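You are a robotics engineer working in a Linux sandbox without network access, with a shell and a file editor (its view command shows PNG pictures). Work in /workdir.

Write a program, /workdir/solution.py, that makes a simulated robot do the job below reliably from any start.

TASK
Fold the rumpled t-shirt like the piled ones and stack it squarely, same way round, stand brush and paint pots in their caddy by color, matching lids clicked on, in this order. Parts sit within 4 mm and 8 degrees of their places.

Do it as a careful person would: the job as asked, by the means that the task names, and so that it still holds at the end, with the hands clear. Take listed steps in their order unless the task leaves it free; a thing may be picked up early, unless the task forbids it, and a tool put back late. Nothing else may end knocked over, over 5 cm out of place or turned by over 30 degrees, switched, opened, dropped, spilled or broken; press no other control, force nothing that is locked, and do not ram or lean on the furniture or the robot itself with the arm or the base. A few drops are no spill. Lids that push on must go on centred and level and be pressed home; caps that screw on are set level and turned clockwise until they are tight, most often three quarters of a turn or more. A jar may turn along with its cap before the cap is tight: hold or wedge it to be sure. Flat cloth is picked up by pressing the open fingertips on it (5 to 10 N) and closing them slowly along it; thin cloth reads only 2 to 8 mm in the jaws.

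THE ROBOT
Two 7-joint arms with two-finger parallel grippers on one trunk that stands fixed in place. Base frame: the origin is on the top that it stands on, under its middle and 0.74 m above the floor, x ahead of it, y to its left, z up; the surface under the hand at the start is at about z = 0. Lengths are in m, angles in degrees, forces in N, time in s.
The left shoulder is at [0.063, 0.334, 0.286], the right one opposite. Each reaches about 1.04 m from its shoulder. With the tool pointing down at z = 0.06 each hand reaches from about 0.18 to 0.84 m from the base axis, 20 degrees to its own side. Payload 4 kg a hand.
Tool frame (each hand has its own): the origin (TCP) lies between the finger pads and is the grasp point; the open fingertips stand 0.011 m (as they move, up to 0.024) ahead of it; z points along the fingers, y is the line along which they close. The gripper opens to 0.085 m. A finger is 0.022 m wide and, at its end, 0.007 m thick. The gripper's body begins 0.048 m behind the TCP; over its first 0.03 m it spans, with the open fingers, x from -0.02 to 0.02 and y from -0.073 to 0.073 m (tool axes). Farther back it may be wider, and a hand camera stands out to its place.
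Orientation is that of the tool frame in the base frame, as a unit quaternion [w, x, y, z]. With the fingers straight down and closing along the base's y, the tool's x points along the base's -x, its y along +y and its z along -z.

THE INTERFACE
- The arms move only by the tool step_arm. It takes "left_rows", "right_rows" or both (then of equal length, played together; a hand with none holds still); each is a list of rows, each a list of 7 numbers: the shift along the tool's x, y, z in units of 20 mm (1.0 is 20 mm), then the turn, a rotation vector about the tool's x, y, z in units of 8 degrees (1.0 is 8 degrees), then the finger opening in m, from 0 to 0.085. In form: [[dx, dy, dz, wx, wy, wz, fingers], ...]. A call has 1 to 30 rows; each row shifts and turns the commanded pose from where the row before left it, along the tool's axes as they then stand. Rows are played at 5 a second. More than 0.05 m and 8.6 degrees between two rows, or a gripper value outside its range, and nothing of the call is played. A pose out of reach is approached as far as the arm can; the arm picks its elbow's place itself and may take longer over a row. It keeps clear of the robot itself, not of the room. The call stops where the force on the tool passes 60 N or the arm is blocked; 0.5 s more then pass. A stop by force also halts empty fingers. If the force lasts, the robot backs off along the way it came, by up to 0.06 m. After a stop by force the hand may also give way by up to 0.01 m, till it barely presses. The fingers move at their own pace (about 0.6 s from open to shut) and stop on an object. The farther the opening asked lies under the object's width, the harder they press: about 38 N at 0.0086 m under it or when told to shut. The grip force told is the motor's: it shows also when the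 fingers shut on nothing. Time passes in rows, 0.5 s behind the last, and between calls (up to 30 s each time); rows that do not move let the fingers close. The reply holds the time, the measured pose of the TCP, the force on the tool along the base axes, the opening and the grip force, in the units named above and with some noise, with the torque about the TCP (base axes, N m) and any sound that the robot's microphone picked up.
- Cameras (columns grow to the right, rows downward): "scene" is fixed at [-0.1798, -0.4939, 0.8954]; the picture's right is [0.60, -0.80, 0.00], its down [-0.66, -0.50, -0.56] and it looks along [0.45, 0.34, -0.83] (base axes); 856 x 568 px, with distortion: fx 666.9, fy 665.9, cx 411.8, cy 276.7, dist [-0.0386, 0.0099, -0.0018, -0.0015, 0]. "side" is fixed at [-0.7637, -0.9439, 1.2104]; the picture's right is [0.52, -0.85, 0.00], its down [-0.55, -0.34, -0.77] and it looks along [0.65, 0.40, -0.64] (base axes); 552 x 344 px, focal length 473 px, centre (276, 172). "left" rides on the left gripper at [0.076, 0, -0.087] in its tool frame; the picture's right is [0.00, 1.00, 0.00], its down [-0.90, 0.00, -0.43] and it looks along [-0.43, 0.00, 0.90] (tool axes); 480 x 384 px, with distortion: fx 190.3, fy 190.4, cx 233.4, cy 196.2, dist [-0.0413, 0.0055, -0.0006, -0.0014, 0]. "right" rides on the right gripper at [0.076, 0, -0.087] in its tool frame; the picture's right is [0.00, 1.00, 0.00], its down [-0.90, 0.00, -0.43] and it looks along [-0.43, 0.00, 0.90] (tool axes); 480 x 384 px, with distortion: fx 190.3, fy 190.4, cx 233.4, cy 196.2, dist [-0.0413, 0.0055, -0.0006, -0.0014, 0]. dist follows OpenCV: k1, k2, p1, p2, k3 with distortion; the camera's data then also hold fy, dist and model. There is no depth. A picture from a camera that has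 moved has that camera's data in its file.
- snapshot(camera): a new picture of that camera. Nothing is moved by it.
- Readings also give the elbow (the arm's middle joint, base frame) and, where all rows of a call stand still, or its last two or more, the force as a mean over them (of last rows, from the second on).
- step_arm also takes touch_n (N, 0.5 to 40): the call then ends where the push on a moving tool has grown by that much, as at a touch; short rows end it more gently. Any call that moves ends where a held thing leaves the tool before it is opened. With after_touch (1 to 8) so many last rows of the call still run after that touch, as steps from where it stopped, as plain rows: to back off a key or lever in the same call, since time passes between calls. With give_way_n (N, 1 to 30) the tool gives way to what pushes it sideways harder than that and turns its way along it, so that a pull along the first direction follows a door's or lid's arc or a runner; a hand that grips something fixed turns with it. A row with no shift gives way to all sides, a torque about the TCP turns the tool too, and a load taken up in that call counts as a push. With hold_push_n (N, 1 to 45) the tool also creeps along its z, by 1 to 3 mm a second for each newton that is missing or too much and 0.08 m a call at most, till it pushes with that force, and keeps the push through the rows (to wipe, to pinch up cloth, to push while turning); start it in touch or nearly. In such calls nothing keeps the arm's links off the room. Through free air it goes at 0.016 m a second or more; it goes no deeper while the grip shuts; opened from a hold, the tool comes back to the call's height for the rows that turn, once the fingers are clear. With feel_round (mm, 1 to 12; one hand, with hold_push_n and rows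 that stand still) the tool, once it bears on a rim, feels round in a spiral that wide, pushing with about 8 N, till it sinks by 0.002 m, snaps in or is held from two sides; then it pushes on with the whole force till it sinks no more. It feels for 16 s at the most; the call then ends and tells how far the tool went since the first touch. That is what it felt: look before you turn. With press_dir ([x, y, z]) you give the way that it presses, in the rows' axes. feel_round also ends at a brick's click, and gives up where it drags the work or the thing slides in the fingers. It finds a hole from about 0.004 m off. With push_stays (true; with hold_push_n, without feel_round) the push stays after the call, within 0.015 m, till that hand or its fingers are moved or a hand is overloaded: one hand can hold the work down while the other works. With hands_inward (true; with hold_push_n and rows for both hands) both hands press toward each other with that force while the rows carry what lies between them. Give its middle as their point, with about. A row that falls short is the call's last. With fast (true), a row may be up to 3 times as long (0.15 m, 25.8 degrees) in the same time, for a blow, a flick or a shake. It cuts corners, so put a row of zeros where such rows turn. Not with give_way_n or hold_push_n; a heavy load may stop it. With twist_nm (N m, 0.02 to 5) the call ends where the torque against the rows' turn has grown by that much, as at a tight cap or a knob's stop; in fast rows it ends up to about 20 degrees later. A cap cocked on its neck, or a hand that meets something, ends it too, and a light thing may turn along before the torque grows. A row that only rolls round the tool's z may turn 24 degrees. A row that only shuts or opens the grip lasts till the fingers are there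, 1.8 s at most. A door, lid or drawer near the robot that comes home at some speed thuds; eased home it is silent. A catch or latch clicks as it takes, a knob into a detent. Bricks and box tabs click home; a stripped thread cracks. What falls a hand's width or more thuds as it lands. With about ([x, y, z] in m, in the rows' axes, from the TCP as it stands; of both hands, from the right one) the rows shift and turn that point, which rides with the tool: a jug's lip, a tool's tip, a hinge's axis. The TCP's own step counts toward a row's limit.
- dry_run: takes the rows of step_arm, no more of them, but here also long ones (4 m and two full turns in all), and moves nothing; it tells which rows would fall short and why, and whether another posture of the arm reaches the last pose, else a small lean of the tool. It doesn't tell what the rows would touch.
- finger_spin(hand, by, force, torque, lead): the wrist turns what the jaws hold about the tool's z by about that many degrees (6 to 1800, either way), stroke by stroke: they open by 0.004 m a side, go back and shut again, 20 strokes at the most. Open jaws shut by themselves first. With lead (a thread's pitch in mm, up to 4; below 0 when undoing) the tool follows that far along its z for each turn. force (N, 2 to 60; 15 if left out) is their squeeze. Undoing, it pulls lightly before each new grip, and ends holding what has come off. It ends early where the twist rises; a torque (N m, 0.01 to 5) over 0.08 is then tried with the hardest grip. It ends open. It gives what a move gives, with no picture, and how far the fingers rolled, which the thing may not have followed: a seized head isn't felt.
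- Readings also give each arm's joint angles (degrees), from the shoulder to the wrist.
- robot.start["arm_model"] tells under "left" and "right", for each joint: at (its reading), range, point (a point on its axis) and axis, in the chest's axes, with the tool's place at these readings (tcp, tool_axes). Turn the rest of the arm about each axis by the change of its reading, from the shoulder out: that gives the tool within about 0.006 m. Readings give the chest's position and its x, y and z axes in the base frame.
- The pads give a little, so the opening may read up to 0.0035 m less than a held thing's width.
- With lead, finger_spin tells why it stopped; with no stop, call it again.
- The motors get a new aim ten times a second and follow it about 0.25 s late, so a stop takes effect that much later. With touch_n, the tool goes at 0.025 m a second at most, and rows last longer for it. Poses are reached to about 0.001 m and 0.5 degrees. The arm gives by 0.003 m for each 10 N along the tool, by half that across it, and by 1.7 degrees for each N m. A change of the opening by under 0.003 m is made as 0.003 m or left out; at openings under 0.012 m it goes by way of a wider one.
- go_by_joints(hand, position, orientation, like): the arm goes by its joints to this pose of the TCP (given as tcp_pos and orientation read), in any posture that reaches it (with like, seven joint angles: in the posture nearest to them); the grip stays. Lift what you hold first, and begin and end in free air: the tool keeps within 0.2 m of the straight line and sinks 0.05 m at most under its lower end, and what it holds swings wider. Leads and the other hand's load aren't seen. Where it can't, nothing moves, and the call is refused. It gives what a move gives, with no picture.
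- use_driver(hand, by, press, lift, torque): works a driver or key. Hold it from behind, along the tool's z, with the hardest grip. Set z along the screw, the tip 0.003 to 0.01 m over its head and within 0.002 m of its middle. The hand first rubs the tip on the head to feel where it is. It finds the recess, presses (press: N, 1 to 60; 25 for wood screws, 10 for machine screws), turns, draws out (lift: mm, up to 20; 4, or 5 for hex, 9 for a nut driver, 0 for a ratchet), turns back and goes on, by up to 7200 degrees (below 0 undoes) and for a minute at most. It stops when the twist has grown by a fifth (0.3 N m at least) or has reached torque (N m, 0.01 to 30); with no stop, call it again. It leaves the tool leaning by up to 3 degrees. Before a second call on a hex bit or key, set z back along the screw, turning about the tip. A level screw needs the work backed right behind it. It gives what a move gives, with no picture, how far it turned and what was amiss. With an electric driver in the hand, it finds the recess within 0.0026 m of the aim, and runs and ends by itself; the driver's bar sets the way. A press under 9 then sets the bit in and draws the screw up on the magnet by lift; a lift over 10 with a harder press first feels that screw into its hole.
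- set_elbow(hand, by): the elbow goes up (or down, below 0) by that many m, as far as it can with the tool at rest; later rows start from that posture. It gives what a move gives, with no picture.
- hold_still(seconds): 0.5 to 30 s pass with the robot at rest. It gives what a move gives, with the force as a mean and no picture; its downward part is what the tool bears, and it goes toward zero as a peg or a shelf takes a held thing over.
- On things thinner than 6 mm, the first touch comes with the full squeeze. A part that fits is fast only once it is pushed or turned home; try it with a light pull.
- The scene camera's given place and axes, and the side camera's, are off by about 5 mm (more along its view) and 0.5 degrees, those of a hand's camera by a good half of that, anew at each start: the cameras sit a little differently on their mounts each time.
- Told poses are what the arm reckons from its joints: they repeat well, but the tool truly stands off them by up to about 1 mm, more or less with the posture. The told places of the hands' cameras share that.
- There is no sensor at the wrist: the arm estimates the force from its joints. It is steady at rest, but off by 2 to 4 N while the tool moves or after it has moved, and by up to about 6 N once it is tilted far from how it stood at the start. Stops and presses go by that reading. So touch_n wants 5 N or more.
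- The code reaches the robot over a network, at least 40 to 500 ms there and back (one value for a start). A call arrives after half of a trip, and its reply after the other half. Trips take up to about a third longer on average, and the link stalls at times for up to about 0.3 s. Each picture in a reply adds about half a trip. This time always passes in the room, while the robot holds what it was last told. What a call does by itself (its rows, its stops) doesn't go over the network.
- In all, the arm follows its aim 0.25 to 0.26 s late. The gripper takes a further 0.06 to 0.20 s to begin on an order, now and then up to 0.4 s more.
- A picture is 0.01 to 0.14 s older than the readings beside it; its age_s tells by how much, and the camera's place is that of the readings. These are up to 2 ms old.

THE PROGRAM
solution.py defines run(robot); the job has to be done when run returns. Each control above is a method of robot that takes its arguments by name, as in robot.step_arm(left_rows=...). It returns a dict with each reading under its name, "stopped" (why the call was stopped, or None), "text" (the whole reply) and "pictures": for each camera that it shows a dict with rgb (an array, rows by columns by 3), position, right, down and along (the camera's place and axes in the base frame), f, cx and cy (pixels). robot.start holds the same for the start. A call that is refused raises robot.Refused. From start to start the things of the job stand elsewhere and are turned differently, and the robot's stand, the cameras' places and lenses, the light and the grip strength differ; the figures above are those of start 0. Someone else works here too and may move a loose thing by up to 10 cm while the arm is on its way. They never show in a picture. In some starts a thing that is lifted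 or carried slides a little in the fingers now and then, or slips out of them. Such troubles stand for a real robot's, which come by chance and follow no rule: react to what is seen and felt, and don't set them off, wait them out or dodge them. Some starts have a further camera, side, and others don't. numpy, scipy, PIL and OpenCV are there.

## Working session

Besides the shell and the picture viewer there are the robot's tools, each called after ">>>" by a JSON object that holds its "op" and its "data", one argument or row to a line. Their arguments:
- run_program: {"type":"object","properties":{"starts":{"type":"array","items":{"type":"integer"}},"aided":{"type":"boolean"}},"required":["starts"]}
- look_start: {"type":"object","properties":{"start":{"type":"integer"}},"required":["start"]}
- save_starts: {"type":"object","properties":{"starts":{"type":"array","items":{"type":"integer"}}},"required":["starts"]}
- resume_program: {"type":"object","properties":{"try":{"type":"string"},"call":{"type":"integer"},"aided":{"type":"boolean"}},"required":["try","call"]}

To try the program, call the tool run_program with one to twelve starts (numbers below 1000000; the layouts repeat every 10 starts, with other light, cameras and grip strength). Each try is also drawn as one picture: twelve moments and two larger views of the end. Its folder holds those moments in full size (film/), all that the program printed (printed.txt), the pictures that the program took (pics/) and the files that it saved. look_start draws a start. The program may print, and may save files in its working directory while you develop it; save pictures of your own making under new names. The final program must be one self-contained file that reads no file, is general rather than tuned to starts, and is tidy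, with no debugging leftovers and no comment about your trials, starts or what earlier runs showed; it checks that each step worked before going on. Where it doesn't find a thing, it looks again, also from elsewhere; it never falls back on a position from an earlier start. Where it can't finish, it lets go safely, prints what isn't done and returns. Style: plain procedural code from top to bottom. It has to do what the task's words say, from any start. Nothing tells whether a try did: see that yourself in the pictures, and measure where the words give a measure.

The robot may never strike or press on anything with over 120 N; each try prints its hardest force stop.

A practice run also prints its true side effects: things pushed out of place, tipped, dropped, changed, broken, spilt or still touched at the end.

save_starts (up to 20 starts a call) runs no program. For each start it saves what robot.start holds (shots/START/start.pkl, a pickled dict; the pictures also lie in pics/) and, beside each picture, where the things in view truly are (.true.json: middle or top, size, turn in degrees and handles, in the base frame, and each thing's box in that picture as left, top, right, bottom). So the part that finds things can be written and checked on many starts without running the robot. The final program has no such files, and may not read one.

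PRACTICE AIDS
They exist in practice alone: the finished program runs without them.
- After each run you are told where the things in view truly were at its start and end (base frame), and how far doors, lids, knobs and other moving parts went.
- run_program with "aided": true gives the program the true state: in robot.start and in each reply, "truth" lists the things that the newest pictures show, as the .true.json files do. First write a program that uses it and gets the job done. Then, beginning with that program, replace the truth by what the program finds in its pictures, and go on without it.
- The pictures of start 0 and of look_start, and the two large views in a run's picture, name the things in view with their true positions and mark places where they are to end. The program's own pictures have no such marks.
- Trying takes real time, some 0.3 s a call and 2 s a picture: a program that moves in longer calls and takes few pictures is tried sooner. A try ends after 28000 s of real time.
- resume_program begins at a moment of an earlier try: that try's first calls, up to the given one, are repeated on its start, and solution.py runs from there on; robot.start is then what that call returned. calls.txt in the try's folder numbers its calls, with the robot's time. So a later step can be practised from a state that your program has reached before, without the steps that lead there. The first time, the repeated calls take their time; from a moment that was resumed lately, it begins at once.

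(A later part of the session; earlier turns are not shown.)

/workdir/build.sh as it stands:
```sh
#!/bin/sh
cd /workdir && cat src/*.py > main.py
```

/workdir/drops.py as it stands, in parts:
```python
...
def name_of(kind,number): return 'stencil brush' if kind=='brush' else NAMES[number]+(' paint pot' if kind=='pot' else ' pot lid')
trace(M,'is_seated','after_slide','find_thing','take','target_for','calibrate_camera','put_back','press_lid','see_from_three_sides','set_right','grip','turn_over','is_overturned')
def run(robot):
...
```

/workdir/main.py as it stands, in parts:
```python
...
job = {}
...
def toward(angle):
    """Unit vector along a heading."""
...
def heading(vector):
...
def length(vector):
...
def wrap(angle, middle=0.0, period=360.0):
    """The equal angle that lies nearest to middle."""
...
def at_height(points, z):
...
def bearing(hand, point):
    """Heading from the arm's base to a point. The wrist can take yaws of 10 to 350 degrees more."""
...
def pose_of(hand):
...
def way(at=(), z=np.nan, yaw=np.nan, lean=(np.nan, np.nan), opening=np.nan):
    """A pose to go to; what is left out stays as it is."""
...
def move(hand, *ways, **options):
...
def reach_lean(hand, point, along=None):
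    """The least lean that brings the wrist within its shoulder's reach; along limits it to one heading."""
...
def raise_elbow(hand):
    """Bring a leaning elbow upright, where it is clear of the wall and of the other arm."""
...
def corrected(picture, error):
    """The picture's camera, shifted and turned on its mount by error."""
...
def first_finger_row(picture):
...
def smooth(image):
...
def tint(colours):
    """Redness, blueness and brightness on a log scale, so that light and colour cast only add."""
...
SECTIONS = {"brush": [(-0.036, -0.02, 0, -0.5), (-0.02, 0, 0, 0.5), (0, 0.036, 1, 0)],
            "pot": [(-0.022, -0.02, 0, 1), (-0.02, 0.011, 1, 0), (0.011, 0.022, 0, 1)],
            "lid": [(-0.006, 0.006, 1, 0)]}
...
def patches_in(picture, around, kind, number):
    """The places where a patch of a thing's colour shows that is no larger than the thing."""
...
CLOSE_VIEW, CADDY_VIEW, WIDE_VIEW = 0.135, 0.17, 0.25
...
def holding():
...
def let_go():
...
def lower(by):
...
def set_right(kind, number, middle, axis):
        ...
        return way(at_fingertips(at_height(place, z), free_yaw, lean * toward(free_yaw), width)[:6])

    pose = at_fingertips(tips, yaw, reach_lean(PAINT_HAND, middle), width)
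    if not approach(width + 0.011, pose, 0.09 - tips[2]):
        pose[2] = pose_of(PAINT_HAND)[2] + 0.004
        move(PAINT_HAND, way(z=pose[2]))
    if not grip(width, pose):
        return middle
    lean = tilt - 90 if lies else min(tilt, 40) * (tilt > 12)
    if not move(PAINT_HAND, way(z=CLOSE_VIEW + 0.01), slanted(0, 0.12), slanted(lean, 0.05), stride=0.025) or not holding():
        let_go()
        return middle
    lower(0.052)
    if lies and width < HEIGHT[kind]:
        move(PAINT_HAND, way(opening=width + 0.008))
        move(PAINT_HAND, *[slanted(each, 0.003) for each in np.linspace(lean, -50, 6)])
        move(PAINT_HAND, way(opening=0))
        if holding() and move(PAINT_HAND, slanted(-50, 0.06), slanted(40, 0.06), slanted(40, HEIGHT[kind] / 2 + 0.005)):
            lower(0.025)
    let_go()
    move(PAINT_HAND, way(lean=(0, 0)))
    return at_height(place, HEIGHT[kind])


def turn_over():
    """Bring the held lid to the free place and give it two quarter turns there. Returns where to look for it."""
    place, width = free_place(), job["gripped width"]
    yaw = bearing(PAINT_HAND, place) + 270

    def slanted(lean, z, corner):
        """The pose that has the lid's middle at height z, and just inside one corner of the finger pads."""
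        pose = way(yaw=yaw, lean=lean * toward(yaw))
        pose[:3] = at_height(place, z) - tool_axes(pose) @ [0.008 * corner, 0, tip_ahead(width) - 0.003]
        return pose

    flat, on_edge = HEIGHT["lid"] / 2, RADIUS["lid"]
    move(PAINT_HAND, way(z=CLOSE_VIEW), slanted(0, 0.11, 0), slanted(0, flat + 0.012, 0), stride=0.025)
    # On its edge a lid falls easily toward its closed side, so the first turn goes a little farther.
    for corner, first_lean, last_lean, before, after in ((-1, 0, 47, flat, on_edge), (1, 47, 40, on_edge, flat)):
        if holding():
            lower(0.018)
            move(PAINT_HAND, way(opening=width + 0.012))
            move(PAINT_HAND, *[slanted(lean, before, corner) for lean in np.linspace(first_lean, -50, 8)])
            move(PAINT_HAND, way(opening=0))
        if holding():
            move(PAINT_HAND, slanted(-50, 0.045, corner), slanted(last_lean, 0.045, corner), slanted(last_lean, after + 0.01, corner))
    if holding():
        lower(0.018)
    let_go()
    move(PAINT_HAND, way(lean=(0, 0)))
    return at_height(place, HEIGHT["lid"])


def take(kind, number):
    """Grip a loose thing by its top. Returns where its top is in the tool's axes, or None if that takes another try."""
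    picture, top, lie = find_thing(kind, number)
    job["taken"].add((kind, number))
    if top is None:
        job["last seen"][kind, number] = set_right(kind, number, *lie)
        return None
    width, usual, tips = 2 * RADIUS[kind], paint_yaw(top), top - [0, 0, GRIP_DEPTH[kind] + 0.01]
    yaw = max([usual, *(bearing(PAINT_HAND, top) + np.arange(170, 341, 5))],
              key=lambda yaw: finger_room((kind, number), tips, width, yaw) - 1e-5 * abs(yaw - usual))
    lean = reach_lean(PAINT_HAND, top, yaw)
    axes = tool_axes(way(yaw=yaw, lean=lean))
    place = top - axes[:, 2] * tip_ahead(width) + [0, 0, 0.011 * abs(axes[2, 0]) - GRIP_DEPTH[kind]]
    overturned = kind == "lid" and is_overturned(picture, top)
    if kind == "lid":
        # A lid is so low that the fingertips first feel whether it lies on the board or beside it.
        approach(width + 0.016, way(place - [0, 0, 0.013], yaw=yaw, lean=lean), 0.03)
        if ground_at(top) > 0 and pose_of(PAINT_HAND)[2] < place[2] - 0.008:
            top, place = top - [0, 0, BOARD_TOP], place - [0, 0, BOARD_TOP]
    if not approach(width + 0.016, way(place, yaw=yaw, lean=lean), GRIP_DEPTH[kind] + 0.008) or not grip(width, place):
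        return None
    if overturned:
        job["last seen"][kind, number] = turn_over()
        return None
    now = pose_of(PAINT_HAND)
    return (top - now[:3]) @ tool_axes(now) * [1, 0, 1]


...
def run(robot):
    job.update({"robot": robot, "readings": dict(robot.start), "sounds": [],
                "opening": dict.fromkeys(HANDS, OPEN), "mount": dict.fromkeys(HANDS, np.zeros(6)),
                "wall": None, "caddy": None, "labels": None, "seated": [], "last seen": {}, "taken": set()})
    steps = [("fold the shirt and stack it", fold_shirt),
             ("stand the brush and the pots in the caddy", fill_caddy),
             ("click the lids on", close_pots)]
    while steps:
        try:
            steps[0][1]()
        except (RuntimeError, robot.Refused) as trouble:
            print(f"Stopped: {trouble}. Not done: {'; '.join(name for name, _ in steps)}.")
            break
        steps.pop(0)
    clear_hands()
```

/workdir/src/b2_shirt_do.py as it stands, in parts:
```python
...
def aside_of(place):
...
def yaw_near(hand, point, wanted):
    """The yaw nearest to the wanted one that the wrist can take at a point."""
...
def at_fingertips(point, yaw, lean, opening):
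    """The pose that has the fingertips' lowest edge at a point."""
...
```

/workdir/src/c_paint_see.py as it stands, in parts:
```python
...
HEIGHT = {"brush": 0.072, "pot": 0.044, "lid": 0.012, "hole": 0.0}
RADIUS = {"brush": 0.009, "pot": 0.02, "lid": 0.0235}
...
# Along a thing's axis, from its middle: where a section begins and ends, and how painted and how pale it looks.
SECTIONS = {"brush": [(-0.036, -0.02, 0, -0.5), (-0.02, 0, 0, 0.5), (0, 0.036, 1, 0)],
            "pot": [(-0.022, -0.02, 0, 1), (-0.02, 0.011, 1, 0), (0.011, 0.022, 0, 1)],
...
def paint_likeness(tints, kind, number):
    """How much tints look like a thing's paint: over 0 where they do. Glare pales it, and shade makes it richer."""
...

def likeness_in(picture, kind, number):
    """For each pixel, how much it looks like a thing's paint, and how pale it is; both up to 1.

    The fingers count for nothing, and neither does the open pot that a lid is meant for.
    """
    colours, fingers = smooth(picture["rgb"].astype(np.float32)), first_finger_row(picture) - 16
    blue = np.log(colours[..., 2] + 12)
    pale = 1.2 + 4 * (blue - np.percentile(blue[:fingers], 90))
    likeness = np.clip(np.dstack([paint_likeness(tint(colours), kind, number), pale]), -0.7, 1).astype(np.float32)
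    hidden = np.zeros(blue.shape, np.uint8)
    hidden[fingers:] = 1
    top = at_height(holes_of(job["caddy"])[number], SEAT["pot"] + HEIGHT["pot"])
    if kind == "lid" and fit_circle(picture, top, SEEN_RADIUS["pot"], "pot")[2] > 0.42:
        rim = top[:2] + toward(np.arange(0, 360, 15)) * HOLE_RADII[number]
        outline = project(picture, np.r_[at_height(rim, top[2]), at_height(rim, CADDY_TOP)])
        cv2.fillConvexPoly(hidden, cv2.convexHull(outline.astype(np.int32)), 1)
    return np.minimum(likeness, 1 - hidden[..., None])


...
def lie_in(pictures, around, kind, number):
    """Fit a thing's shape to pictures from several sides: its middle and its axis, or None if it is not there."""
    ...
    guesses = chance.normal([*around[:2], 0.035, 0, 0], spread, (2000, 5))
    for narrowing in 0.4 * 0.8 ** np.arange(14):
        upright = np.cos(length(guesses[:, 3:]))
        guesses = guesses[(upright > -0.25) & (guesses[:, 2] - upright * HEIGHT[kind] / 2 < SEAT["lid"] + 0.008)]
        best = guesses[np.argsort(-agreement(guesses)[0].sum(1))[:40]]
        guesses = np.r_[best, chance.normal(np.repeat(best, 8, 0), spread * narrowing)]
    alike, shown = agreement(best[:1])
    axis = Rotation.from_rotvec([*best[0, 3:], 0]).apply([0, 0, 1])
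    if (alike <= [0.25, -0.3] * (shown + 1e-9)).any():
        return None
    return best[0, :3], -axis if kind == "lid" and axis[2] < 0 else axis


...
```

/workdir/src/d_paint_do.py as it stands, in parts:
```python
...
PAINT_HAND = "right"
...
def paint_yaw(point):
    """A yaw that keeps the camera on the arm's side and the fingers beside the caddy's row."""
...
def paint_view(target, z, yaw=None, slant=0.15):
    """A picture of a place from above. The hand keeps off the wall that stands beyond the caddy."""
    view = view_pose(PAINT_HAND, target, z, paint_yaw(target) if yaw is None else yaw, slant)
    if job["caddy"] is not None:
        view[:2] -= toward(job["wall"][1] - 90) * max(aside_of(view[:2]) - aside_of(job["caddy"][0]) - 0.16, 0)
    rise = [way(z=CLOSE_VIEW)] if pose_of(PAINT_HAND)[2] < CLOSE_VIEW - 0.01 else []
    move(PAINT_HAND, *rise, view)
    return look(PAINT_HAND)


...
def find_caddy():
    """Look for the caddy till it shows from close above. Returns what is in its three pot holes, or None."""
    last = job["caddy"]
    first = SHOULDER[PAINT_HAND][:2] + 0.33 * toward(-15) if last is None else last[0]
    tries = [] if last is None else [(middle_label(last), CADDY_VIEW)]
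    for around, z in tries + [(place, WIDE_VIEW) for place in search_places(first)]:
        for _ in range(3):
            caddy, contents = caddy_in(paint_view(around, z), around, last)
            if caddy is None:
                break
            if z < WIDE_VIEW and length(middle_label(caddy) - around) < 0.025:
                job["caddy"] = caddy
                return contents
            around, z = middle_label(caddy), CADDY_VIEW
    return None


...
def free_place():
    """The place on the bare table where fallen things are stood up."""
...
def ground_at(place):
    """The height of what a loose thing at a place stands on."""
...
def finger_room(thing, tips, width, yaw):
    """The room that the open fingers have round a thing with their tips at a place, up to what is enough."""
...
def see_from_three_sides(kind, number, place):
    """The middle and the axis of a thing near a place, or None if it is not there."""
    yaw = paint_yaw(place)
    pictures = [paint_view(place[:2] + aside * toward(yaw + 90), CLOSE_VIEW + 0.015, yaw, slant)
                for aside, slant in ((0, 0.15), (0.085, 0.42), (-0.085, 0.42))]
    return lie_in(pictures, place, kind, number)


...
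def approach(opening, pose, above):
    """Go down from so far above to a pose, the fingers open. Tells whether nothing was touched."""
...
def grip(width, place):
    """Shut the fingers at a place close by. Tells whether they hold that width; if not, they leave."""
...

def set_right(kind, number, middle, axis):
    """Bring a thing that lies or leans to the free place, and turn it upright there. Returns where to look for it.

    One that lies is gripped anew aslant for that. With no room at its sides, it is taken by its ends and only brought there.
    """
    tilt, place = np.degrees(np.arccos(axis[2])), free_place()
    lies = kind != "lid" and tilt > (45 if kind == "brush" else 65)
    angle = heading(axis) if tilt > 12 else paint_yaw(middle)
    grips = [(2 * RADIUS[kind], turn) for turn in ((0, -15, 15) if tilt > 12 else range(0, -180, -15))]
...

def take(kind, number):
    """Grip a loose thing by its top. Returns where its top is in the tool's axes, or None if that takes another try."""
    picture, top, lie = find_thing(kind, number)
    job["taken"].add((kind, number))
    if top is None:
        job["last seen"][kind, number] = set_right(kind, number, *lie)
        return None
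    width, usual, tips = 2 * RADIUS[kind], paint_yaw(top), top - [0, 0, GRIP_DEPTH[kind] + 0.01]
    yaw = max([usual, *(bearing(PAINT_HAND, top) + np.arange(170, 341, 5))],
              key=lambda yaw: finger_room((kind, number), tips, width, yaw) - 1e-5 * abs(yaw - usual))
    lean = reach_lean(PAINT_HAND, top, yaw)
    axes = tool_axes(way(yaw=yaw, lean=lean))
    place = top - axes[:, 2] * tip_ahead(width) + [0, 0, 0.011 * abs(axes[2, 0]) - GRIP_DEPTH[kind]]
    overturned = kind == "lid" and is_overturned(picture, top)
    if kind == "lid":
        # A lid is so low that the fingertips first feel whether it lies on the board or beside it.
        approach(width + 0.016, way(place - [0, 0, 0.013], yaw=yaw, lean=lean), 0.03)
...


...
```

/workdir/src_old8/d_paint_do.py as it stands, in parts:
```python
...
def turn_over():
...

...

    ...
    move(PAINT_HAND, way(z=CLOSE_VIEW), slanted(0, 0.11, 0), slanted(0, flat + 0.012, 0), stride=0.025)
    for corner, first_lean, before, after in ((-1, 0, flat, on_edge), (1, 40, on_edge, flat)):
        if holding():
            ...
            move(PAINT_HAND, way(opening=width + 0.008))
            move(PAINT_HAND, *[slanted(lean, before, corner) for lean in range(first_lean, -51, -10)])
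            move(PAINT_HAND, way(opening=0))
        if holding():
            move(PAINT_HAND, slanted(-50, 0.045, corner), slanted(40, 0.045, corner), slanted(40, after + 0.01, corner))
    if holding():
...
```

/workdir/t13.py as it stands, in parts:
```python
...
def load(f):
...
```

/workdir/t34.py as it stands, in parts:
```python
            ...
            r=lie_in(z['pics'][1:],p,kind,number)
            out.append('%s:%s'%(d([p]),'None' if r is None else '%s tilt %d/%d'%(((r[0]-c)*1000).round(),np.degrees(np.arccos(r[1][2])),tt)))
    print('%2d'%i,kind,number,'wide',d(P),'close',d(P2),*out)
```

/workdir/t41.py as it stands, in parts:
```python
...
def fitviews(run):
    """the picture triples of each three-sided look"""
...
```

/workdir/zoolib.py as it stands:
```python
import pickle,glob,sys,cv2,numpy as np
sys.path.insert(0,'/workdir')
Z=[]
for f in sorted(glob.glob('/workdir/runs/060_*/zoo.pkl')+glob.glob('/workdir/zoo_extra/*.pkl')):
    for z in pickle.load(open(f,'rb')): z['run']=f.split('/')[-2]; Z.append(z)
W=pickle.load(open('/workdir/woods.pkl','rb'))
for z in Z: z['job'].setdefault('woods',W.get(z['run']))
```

View /workdir/v/z.png

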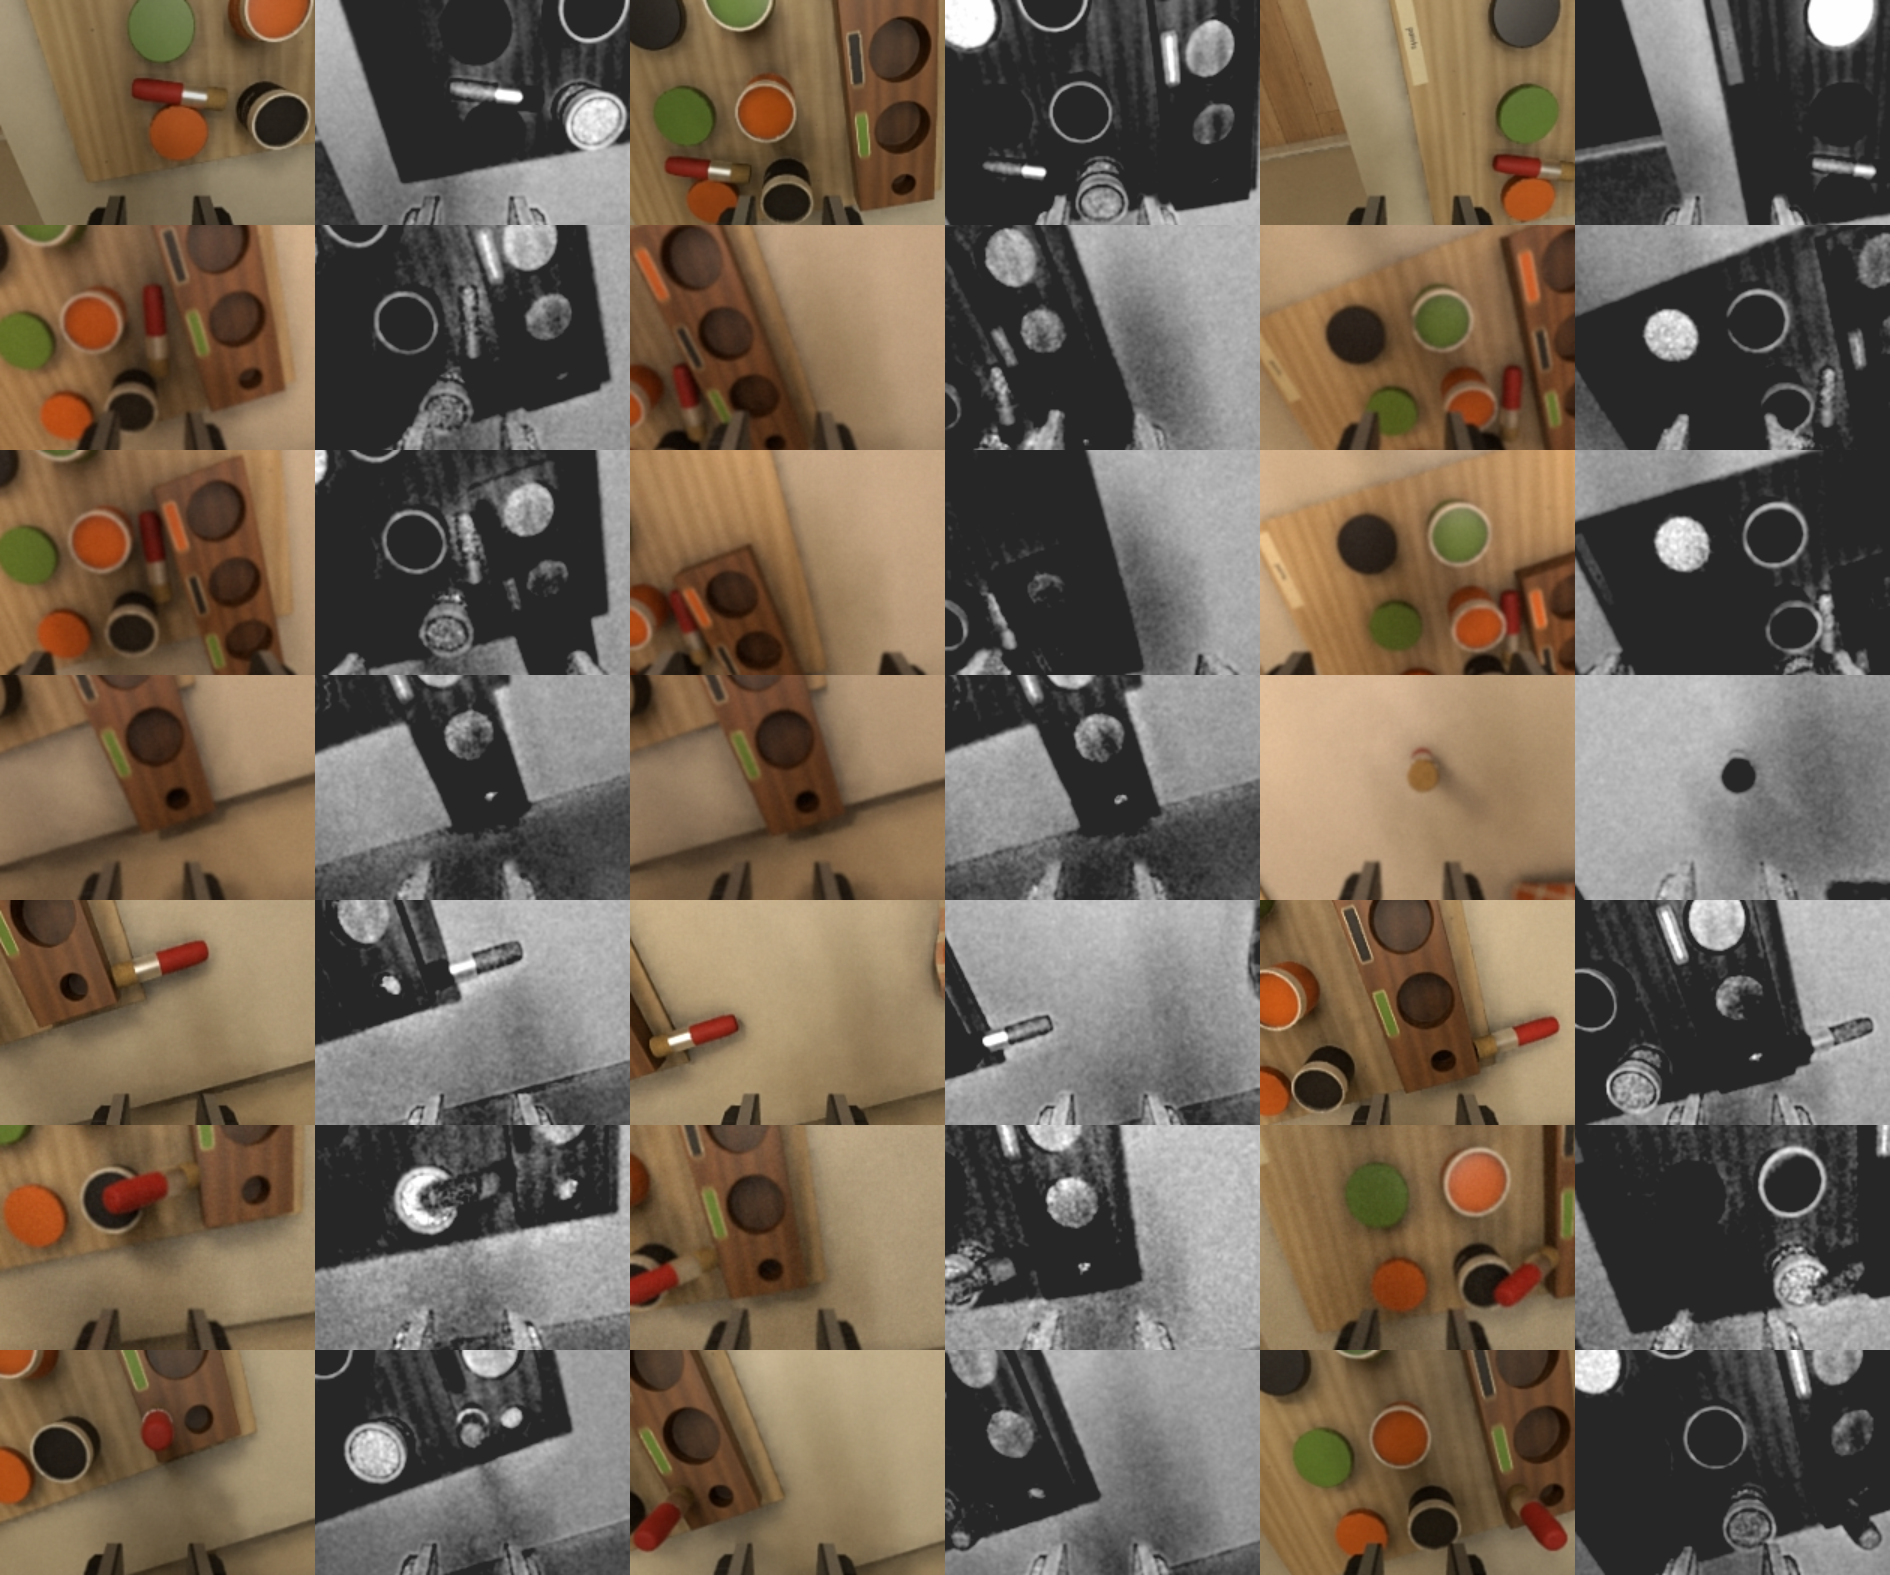

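```bash
cd /workdir; python3 - <<'E'
import re
p='src/c_paint_see.py'; s=open(p).read()
old=s[s.index('def likeness_in'):s.index('    hidden = np.zeros(blue.shape')]
new='''def likeness_in(picture, kind, number):
    """For each pixel, how much it looks like a thing's paint, and like its white rim or grey ferrule; both up to 1.

    The fingers count for nothing, and neither does the open pot that a lid is meant for.
    """
    colours, fingers = smooth(picture["rgb"].astype(np.float32)), first_finger_row(picture) - 16
    tints, blue = tint(colours), np.log(colours[..., 2] + 12)
    if kind == "brush":
        pale = 8 * (tints[..., 1] - job["woods"][0][1]) - 0.5
    else:
        pale = 1.2 + 4 * (blue - np.percentile(blue[:fingers], 90))
    likeness = np.clip(np.dstack([paint_likeness(tints, kind, number), pale]), -0.7, 1).astype(np.float32)
'''
s=s.replace(old,new)
s=s.replace("    if (alike <= [0.25, -0.3] * (shown + 1e-9)).any():","    job['share']=alike/(shown+1e-9)\n    if (alike <= [0.25, -0.3] * (shown + 1e-9)).any():")
open(p,'w').write(s)
E
./build.sh; sed -i "s|np.degrees(np.arccos(r\[1\]\[2\])),tt)))|np.degrees(np.arccos(r[1][2])),tt))+str(job['share'][0]))|" t34.py
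cat > t43.py <<'E'
from t41 import *
for run,k,kind,number,c in (('runs/062_start0',0,'brush',3,[0.353,-0.514,0.014]),('runs/062_start12',0,'brush',3,[0.339,-0.5,0.015]),('runs/062_start12',3,'brush',3,[0.335,-0.504,0.014]),('runs/062_start9',0,'brush',3,[0.396,-0.51,0.066]),('runs/062_start9',-1,'lid',0,[0.2967,-0.4179,0.05])):
    V=fitviews(run); P=[corrected(load(f),job['mount']['right']) for f in V[k]]
    a=np.array(c)+[0,0.01,0]
    r=lie_in(P,a,kind,number); print(run,kind,r and (r[0]-c,r[1]),job['share'])
E
(python3 t34.py 0 > v/a.txt &  python3 t34.py 1 > v/b.txt; wait); python3 t43.py; sort -n v/a.txt v/b.txt
```

```text
runs/062_start0 brush (array([ 0.003, -0.   ,  0.002]), array([-0.829, -0.502, -0.246])) [[0.695 0.372]]
runs/062_start12 brush (array([-0.018,  0.031, -0.   ]), array([ 0.493, -0.867, -0.08 ])) [[0.66  0.065]]
runs/062_start12 brush (array([ 0.001, -0.001,  0.004]), array([-0.625,  0.765, -0.156])) [[0.467 0.151]]
runs/062_start9 brush None [[ 0.184 -0.063]]
runs/062_start9 lid None [[0.17 0.  ]]
 0 pot 0 wide [185] close [2] [2]:[ 1. -2. -0.] tilt 2/0[ 0.36 -0.07]
 1 pot 1 wide [151, 11, 50] close [143, 49, 25] [49]:None[ 0.28 -0.66] [25]:[ 1. -2.  1.] tilt 2/0[0.42 0.06]
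 2 pot 2 wide [69, 0] close [69, 2] [69]:None[ 0.78 -0.7 ] [2]:[ 0. -2. -0.] tilt 93/90[0.82 0.22]
 3 brush 3 wide [11] close [15] [15]:[-0. -2. -1.] tilt 104/98[0.7  0.58]
 4 lid 0 wide [9] close [13] [13]:[-0. -0. -0.] tilt 50/51[0.55 0.  ]
 5 lid 1 wide [4] close [0] [0]:[ 2. -1. -3.] tilt 30/25[0.89 0.  ]
 6 pot 2 wide [168, 8] close [163, 13] [13]:[-3.  1.  2.] tilt 62/49[0.53 0.3 ]
 7 pot 1 wide [162, 1] close [5, 142] [5]:[0. 0. 1.] tilt 95/90[0.58 0.32]
 8 pot 0 wide [221, 11] close [17, 13] [17]:[-1.  1.  2.] tilt 52/51[0.6  0.03] [13]:[-1.  0.  2.] tilt 53/51[0.6  0.02]
 9 lid 0 wide [7] close [5] [5]:[ 0. -1.  2.] tilt 11/0[0.63 0.  ]
10 lid 1 wide [1] close [0] [0]:[ 4.  0. -5.] tilt 45/52[0.76 0.  ]
11 pot 2 wide [91, 1] close [2, 85] [2]:[-0. -1. -0.] tilt 93/90[0.82 0.05] [85]:None[ 0.38 -0.68]
12 pot 1 wide [145, 1] close [2, 130] [2]:[-0.  0.  0.] tilt 95/90[0.7  0.12]
13 pot 0 wide [80, 2] close [82, 4] [82]:None[ 0.3 -0.7] [4]:[ 1. -2. -1.] tilt 92/90[0.63 0.39]
14 lid 0 wide [3] close [4] [4]:[1. 0. 2.] tilt 15/0[0.8 0. ]
15 lid 1 wide [4] close [5] [5]:[ 2.  0. -2.] tilt 50/48[0.47 0.  ]
16 lid 2 wide [4] close [4] [4]:[ 0. -0.  1.] tilt 13/0[0.82 0.  ]
17 pot 0 wide [224, 12] close [14] [14]:[ 1. -0.  1.] tilt 50/50[0.68 0.  ]
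18 pot 1 wide [154, 12] close [146, 8, 42] [8]:[ 2.  1. -1.] tilt 2/0[ 0.67 -0.05] [42]:None[ 0.63 -0.37]
19 pot 2 wide [156, 12] close [148, 15] [15]:[ 1. -1.  1.] tilt 49/50[ 0.61 -0.1 ]
20 brush 3 wide [20] close [18] [18]:[-19. -24.   6.] tilt 88/44[0.66 0.43]
21 lid 0 wide [7] close [5] [5]:[-1.  0.  2.] tilt 42/39[0.49 0.  ]
22 lid 1 wide [5] close [8] [8]:[ 1. -1. -5.] tilt 30/0[0.6 0. ]
23 lid 2 wide [1] close [2] [2]:[ 1.  0. -1.] tilt 51/51[0.91 0.  ]
24 pot 2 wide [137, 10] close [6, 134] [6]:[-0. -1. -0.] tilt 2/0[0.69 0.13]
25 pot 1 wide [161, 1] close [145, 8, 88] [8]:[-0. -0. -1.] tilt 96/90[0.51 0.34] [88]:None[-0.06 -0.7 ]
26 pot 0 wide [173] close [2] [2]:[-1. -1.  0.] tilt 2/0[0.5  0.06]
27 lid 0 wide [2] close [4] [4]:[ 0. -2.  2.] tilt 17/0[0.77 0.  ]
28 lid 1 wide [12] close [17] [17]:[ 5.  2. -6.] tilt 88/77[0.35 0.  ]
29 lid 2 wide [9] close [7] [7]:[ 0. -1.  0.] tilt 48/48[0.55 0.  ]
30 pot 0 wide [108, 4] close [103, 4] [4]:[-2. -0.  0.] tilt 93/90[0.58 0.23]
31 pot 1 wide [171, 12] close [167, 15] [15]:[-1.  1. -0.] tilt 56/56[0.52 0.15]
32 pot 2 wide [116, 13] close [114, 12] [12]:[-1. -1.  1.] tilt 18/20[ 0.77 -0.14]
33 brush 3 wide [26] close [10] [10]:[ 1. -2. -5.] tilt 6/0[ 0.46 -0.06]
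34 lid 0 wide [9] close [8] [8]:[-1.  1. -0.] tilt 41/40[0.71 0.  ]
35 lid 1 wide [4] close [5] [5]:[-0. -1. -2.] tilt 29/0[0.65 0.  ]
36 lid 2 wide [5] close [4] [4]:[-0.  1. -1.] tilt 55/55[0.89 0.  ]
```

```bash
cd /workdir; cat > t44.py <<'E'
from t41 import *
import zoolib,copy,main
C=[]
for run,k,c in (('runs/062_start0',0,[0.353,-0.514,0.014]),('runs/062_start12',0,[0.339,-0.5,0.015]),('runs/062_start12',1,[0.34,-0.5,0.015]),('runs/062_start12',2,[0.336,-0.503,0.015]),('runs/062_start12',3,[0.335,-0.504,0.014]),('runs/062_start12',4,[0.332,-0.497,0.014]),('runs/062_start12',5,[0.328,-0.49,0.014])):
    V=fitviews(run); C.append((copy.deepcopy(job),[corrected(load(f),job['mount']['right']) for f in V[k]],np.array(c)))
for z in zoolib.Z:
    if z['kind']=='brush': C.append((z['job'],z['pics'][1:4],np.array(z['truth']['centre'])))
pickle=zoolib.pickle; pickle.dump(C,open('v/brushes.pkl','wb'))
E
python3 t44.py; cat > t45.py <<'E'
import pickle,main,sys
from main import *
np.set_printoptions(precision=2,suppress=True,linewidth=200)
C=pickle.load(open('v/brushes.pkl','rb')); real=main.likeness_in
def variant(f):
    def L(picture,kind,number):
        out=real(picture,kind,number); t=tint(smooth(picture['rgb'].astype(np.float32))); w=job['woods'][0]
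        g=np.clip(f(t,w),-0.7,1); g[first_finger_row(picture)-16:]=0; out[...,1]=g; return out
    return L
V={'grey':lambda t,w:8*(t[...,1]-w[1])-0.5,
   'grey0':lambda t,w:8*(t[...,1]-w[1])-0.2,
   'greylight':lambda t,w:np.minimum(8*(t[...,1]-w[1])-0.2,8*(t[...,2]-w[2])+2.5),
   'greylight2':lambda t,w:np.minimum(8*(t[...,1]-w[1])-0.2,8*(t[...,2]-w[2])+2.0)}
S={'a':[(-0.036,-0.02,0,-0.5),(-0.02,0,0,0.5),(0,0.036,1,0)],'b':[(-0.036,-0.02,0,-0.5),(-0.02,0,0,1),(0,0.036,1,0)]}
for sn in sys.argv[1:]:
  main.SECTIONS['brush']=S[sn]
  for vn,f in V.items():
    main.likeness_in=variant(f); out=[]
    for j,P,c in C:
        job.update(j); a=patches_in(P[0],c,'brush',3); a=min(a,key=lambda p:length(p[:2]-c[:2]))
        r=lie_in(P,a,'brush',3); out.append(-1 if r is None else int(1000*length(r[0]-c)))
    print(sn,vn,out,flush=True)
E
(python3 t45.py a > v/a.txt & python3 t45.py b > v/b.txt; wait); cat v/a.txt v/b.txt
```

```text
a grey [2, 37, 37, 37, 38, 37, 37, 2, 31, 4]
a grey0 [2, 37, 37, 37, 37, 37, 37, 1, 31, 5]
a greylight [2, 36, 37, 37, 37, 37, 37, 1, 3, 4]
a greylight2 [2, 36, 37, 37, 37, 38, 37, 1, 3, 4]
b grey [2, 37, 36, 37, 37, 4, 3, 2, 31, 5]
b grey0 [2, 37, 36, 36, 37, 3, 3, 1, 31, 4]
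b greylight [2, 35, 37, 37, 6, 4, 3, 1, 3, 4]
b greylight2 [2, 35, 37, 5, 6, 3, 3, 1, 3, 4]
```

```bash
cd /workdir; python3 - <<'E'
p='src/c_paint_see.py'; s=open(p).read()
s=s.replace('''        pale = 8 * (tints[..., 1] - job["woods"][0][1]) - 0.5
''','''        pale = 8 * (tints - job["woods"][0] + [0, -0.025, 0.25])[..., 1:].min(2)
''')
s=s.replace("(-0.02, 0, 0, 0.5), (0, 0.036, 1, 0)]","(-0.02, 0, 0, 1), (0, 0.036, 1, 0)]")
s=s.replace("    job['share']=alike/(shown+1e-9)\n    if (alike <= [0.25, -0.3] * (shown + 1e-9)).any():","    if (alike <= [0.12, -0.3] * (shown + 1e-9)).any():")
open(p,'w').write(s)

p='src/d_paint_do.py'; s=open(p).read()
old8=open('src_old8/d_paint_do.py').read()
s=s.replace('''    if job["caddy"] is not None:
        view[:2] -= toward(job["wall"][1] - 90) * max(aside_of(view[:2]) - aside_of(job["caddy"][0]) - 0.16, 0)
''','''    view[:2] -= toward(job["wall"][1] - 90) * max(aside_of(view[:2]) - job["farthest aside"], 0)
''')
s=s.replace('''                job["caddy"] = caddy
                return contents''','''                job["caddy"] = caddy
                if last is None:
                    job["farthest aside"] = aside_of(caddy[0]) + 0.16
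                return contents''')
s=s.replace("((0, 0.15), (0.085, 0.42), (-0.085, 0.42))","((0, 0.15), (0.085, 0.3), (-0.085, 0.3))")
a=s.index('def set_right'); b=s.index('def take')
new='''def grip_aslant(kind, number, middle, axis, tilt):
    """Grip a thing that lies or leans where the fingers have most room, and after a miss in the next best way.

    Returns whether it is held, and whether across its middle.
    """
    width, angle = 2 * RADIUS[kind], heading(axis) if tilt > 12 else paint_yaw(middle)
    options = [(middle + at_height(shift * toward(angle + turn), 0), width, angle + turn)
               for turn in ((0, -15, 15) if tilt > 12 else range(0, -180, -15)) for shift in (0, -0.005, 0.005)]
    if kind == "pot" and tilt > 80:
        options += [(middle, HEIGHT[kind], angle + turn) for turn in (90, 80, 100)]
    if kind == "brush" and tilt > 45 and ground_at(middle) > 0:
        # Among the other things only its red handle shows for certain.
        options = [(middle + along * axis, width, angle) for along in (0.018, 0.026, 0.01, 0.034)]
    options.sort(key=lambda each: -round(finger_room((kind, number), each[0] - [0, 0, 0.012], *each[1:]), 3))
    point, width, yaw = options[job["misses"] % len(options)]
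    yaw = yaw_near(PAINT_HAND, middle, wrap(yaw, bearing(PAINT_HAND, middle) + 180))
    pose = at_fingertips(point - [0, 0, 0.012], yaw, reach_lean(PAINT_HAND, middle), width)
    job["gripped width"], short = width, 0
    if not approach(width + 0.011, pose, 0.1 - point[2]):
        short = pose_of(PAINT_HAND)[2] + 0.004 - pose[2]
        pose[2] += short
        move(PAINT_HAND, way(z=pose[2]))
    held = short < 0.019 and grip(width, pose)
    job["misses"] = 0 if held else job["misses"] + 1
    return held, width < HEIGHT[kind] and length(point - middle) < 0.006


def set_right(kind, number, middle, axis):
    """Bring a thing that lies or leans to the free place, and turn it upright there. Returns where to look for it.

    One that lies is gripped anew aslant for that; unless it is held across its middle, it is only brought there.
    """
    tilt, place = np.degrees(np.arccos(axis[2])), free_place()
    lies = kind != "lid" and tilt > (45 if kind == "brush" else 65)
    held, across = grip_aslant(kind, number, middle, axis, tilt)
    if not held:
        return middle
    width, yaw = job["gripped width"], bearing(PAINT_HAND, place) + 270
    # The fingers stand either way round the thing; its top points along or against the hand's heading.
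    side = np.sign(toward(pose_of(PAINT_HAND)[3]) @ axis[:2]) if tilt > 12 else 0

    def slanted(lean, z):
        return way(at_fingertips(at_height(place, z), yaw, lean * toward(yaw), width)[:6])

'''
open('/tmp/new.txt','w').write(new)
open(p,'w').write(s)
E
sed -n '/^def yaw_near/,/^def /p;/^def at_fingertips/,/^def /p' src/b2_shirt_do.py src/b1_shirt_see.py
```

```text
def yaw_near(hand, point, wanted):
    """The yaw nearest to the wanted one that the wrist can take at a point."""
    out = bearing(hand, point)
    return np.clip(wanted, out + 18, out + 342)


def find_wall():
def at_fingertips(point, yaw, lean, opening):
    """The pose that has the fingertips' lowest edge at a point."""
    axes = tool_axes(way(yaw=yaw, lean=lean))
    place = point + [0, 0, 0.011 * abs(axes[2, 0]) + opening / 2 * abs(axes[2, 1])] - axes[:, 2] * tip_ahead(opening)
    return way(place, yaw=yaw, lean=lean, opening=opening)


def pinch(places, yaws, opening=0.03, leans=None, ground=0.0):
```

```bash
cd /workdir; python3 - <<'E'
p='src/d_paint_do.py'; s=open(p).read()
old8=open('src_old8/d_paint_do.py').read()
new=open('/tmp/new.txt').read()
new=new.replace('''    # The fingers stand either way round the thing; its top points along or against the hand's heading.
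    side = np.sign(toward(pose_of(PAINT_HAND)[3]) @ axis[:2]) if tilt > 12 else 0
''','')
new=new.replace('''    job["gripped width"], short = width, 0
    if not approach(width + 0.011, pose, 0.1 - point[2]):
        short = pose_of(PAINT_HAND)[2] + 0.004 - pose[2]
        pose[2] += short
        move(PAINT_HAND, way(z=pose[2]))
    held = short < 0.019 and grip(width, pose)
''','''    lowest = pose[2]
    if not approach(width + 0.011, pose, 0.1 - point[2]):
        pose[2] = pose_of(PAINT_HAND)[2] + 0.004
        move(PAINT_HAND, way(z=pose[2]))
    held = pose[2] < lowest + 0.019 and grip(width, pose)
''')
new+='''    lean = tilt - 90 if lies else min(tilt, 40) * (tilt > 12)
    if not move(PAINT_HAND, way(z=CLOSE_VIEW + 0.01), slanted(0, 0.12), slanted(lean, 0.05), stride=0.025) or not holding():
        let_go()
        return middle
    lower(0.052)
    if lies and across:
        move(PAINT_HAND, way(opening=width + 0.008))
        move(PAINT_HAND, *[slanted(each, 0.003) for each in np.linspace(lean, -50, 6)])
        move(PAINT_HAND, way(opening=0))
        if holding() and move(PAINT_HAND, slanted(-50, 0.06), slanted(40, 0.06), slanted(40, HEIGHT[kind] / 2 + 0.005)):
            lower(0.025)
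    let_go()
    return at_height(place, HEIGHT[kind])


'''
t=old8[old8.index('def turn_over'):old8.index('def take')]
t=t.replace('''    for corner, first_lean, before, after in ((-1, 0, flat, on_edge), (1, 40, on_edge, flat)):''','''    for corner, first_lean, last_lean, before, after in ((-1, 0, 35, flat, on_edge), (1, 35, 40, on_edge, flat)):''')
t=t.replace("for lean in range(first_lean, -51, -10)])","for lean in np.linspace(first_lean, -50, 8)])")
t=t.replace("slanted(40, 0.045, corner), slanted(40, after + 0.01, corner))","slanted(last_lean, 0.045, corner), slanted(last_lean, after + 0.01, corner))")
t=t.replace("    move(PAINT_HAND, way(lean=(0, 0)))\n","")
a=s.index('def set_right'); b=s.index('def take')
s=s[:a]+new+t+'''def straighten_arm():
    move(PAINT_HAND, way(z=max(pose_of(PAINT_HAND)[2], CLOSE_VIEW)), way(lean=(0, 0)))
    raise_elbow(PAINT_HAND)


'''+s[b:]
s=s.replace('''set_right(kind, number, *lie)
        return None''','''set_right(kind, number, *lie)
        return straighten_arm()''')
s=s.replace('''= turn_over()
        return None''','''= turn_over()
        return straighten_arm()''')
s=s.replace("        return straighten_arm()","        straighten_arm()\n        return None")
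open(p,'w').write(s)
p='src/z_run.py'; s=open(p).read()
s=s.replace('''"wall": None, "caddy": None, "labels": None, "seated": [], "last seen": {}, "taken": set()})''','''"wall": None, "caddy": None, "labels": None, "farthest aside": np.inf,
                "seated": [], "last seen": {}, "taken": set(), "misses": 0})''')
open(p,'w').write(s)
E
./build.sh; python3 -m pyflakes main.py 2>&1 | head; sed -i "s|+str(job\['share'\]\[0\]))|)|" t34.py; sed -i "s/'set_right','grip',/'set_right','grip','grip_aslant',/" drops.py; cat > solution.py <<'E'
exec(open('/workdir/drops.py').read())
def PLAN(n,rng):
    plan={('lid',k):rng.uniform(0.62,0.92) for k in range(3)} if n%2 else {}
    if n%3==0 or n%2==0: plan['brush',3]=rng.uniform(0.45,0.75) if n>12 else rng.uniform(0.5,0.9)
    if n in (0,12):
        plan={'brush':0}; plan={('brush',3):0.51 if n==0 else 0.57}
    return plan
E
sed -n '/^def grip_aslant/,/^def take/p' src/d_paint_do.py
```

```text
python3.13: No module named pyflakes
def grip_aslant(kind, number, middle, axis, tilt):
    """Grip a thing that lies or leans where the fingers have most room, and after a miss in the next best way.

    Returns whether it is held, and whether across its middle.
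    """
    width, angle = 2 * RADIUS[kind], heading(axis) if tilt > 12 else paint_yaw(middle)
    options = [(middle + at_height(shift * toward(angle + turn), 0), width, angle + turn)
               for turn in ((0, -15, 15) if tilt > 12 else range(0, -180, -15)) for shift in (0, -0.005, 0.005)]
    if kind == "pot" and tilt > 80:
        options += [(middle, HEIGHT[kind], angle + turn) for turn in (90, 80, 100)]
    if kind == "brush" and tilt > 45 and ground_at(middle) > 0:
        # Among the other things only its red handle shows for certain.
        options = [(middle + along * axis, width, angle) for along in (0.018, 0.026, 0.01, 0.034)]
    options.sort(key=lambda each: -round(finger_room((kind, number), each[0] - [0, 0, 0.012], *each[1:]), 3))
    point, width, yaw = options[job["misses"] % len(options)]
    yaw = yaw_near(PAINT_HAND, middle, wrap(yaw, bearing(PAINT_HAND, middle) + 180))
    pose = at_fingertips(point - [0, 0, 0.012], yaw, reach_lean(PAINT_HAND, middle), width)
    lowest = pose[2]
    if not approach(width + 0.011, pose, 0.1 - point[2]):
        pose[2] = pose_of(PAINT_HAND)[2] + 0.004
        move(PAINT_HAND, way(z=pose[2]))
    held = pose[2] < lowest + 0.019 and grip(width, pose)
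    job["misses"] = 0 if held else job["misses"] + 1
    return held, width < HEIGHT[kind] and length(point - middle) < 0.006


def set_right(kind, number, middle, axis):
    """Bring a thing that lies or leans to the free place, and turn it upright there. Returns where to look for it.

    One that lies is gripped anew aslant for that; unless it is held across its middle, it is only brought there.
    """
    tilt, place = np.degrees(np.arccos(axis[2])), free_place()
    lies = kind != "lid" and tilt > (45 if kind == "brush" else 65)
    held, across = grip_aslant(kind, number, middle, axis, tilt)
    if not held:
        return middle
    width, yaw = job["gripped width"], bearing(PAINT_HAND, place) + 270

    def slanted(lean, z):
        return way(at_fingertips(at_height(place, z), yaw, lean * toward(yaw), width)[:6])

    lean = tilt - 90 if lies else min(tilt, 40) * (tilt > 12)
    if not move(PAINT_HAND, way(z=CLOSE_VIEW + 0.01), slanted(0, 0.12), slanted(lean, 0.05), stride=0.025) or not holding():
        let_go()
        return middle
    lower(0.052)
    if lies and across:
        move(PAINT_HAND, way(opening=width + 0.008))
        move(PAINT_HAND, *[slanted(each, 0.003) for each in np.linspace(lean, -50, 6)])
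        move(PAINT_HAND, way(opening=0))
        if holding() and move(PAINT_HAND, slanted(-50, 0.06), slanted(40, 0.06), slanted(40, HEIGHT[kind] / 2 + 0.005)):
            lower(0.025)
    let_go()
    return at_height(place, HEIGHT[kind])


def turn_over():
    """Bring the held lid to the free place and give it two quarter turns there. Returns where to look for it."""
    place, width = free_place(), job["gripped width"]
    yaw = bearing(PAINT_HAND, place) + 270

    def slanted(lean, z, corner):
        """The pose that has the lid's middle at height z, and just inside one corner of the finger pads."""
        pose = way(yaw=yaw, lean=lean * toward(yaw))
        pose[:3] = at_height(place, z) - tool_axes(pose) @ [0.008 * corner, 0, tip_ahead(width) - 0.003]
        return pose

    flat, on_edge = HEIGHT["lid"] / 2, RADIUS["lid"]
    move(PAINT_HAND, way(z=CLOSE_VIEW), slanted(0, 0.11, 0), slanted(0, flat + 0.012, 0), stride=0.025)
    for corner, first_lean, last_lean, before, after in ((-1, 0, 35, flat, on_edge), (1, 35, 40, on_edge, flat)):
        if holding():
            lower(0.018)
            move(PAINT_HAND, way(opening=width + 0.008))
            move(PAINT_HAND, *[slanted(lean, before, corner) for lean in np.linspace(first_lean, -50, 8)])
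            move(PAINT_HAND, way(opening=0))
        if holding():
            move(PAINT_HAND, slanted(-50, 0.045, corner), slanted(last_lean, 0.045, corner), slanted(last_lean, after + 0.01, corner))
    if holding():
        lower(0.018)
    let_go()
    return at_height(place, HEIGHT["lid"])


def straighten_arm():
    move(PAINT_HAND, way(z=max(pose_of(PAINT_HAND)[2], CLOSE_VIEW)), way(lean=(0, 0)))
    raise_elbow(PAINT_HAND)


def take(kind, number):
```

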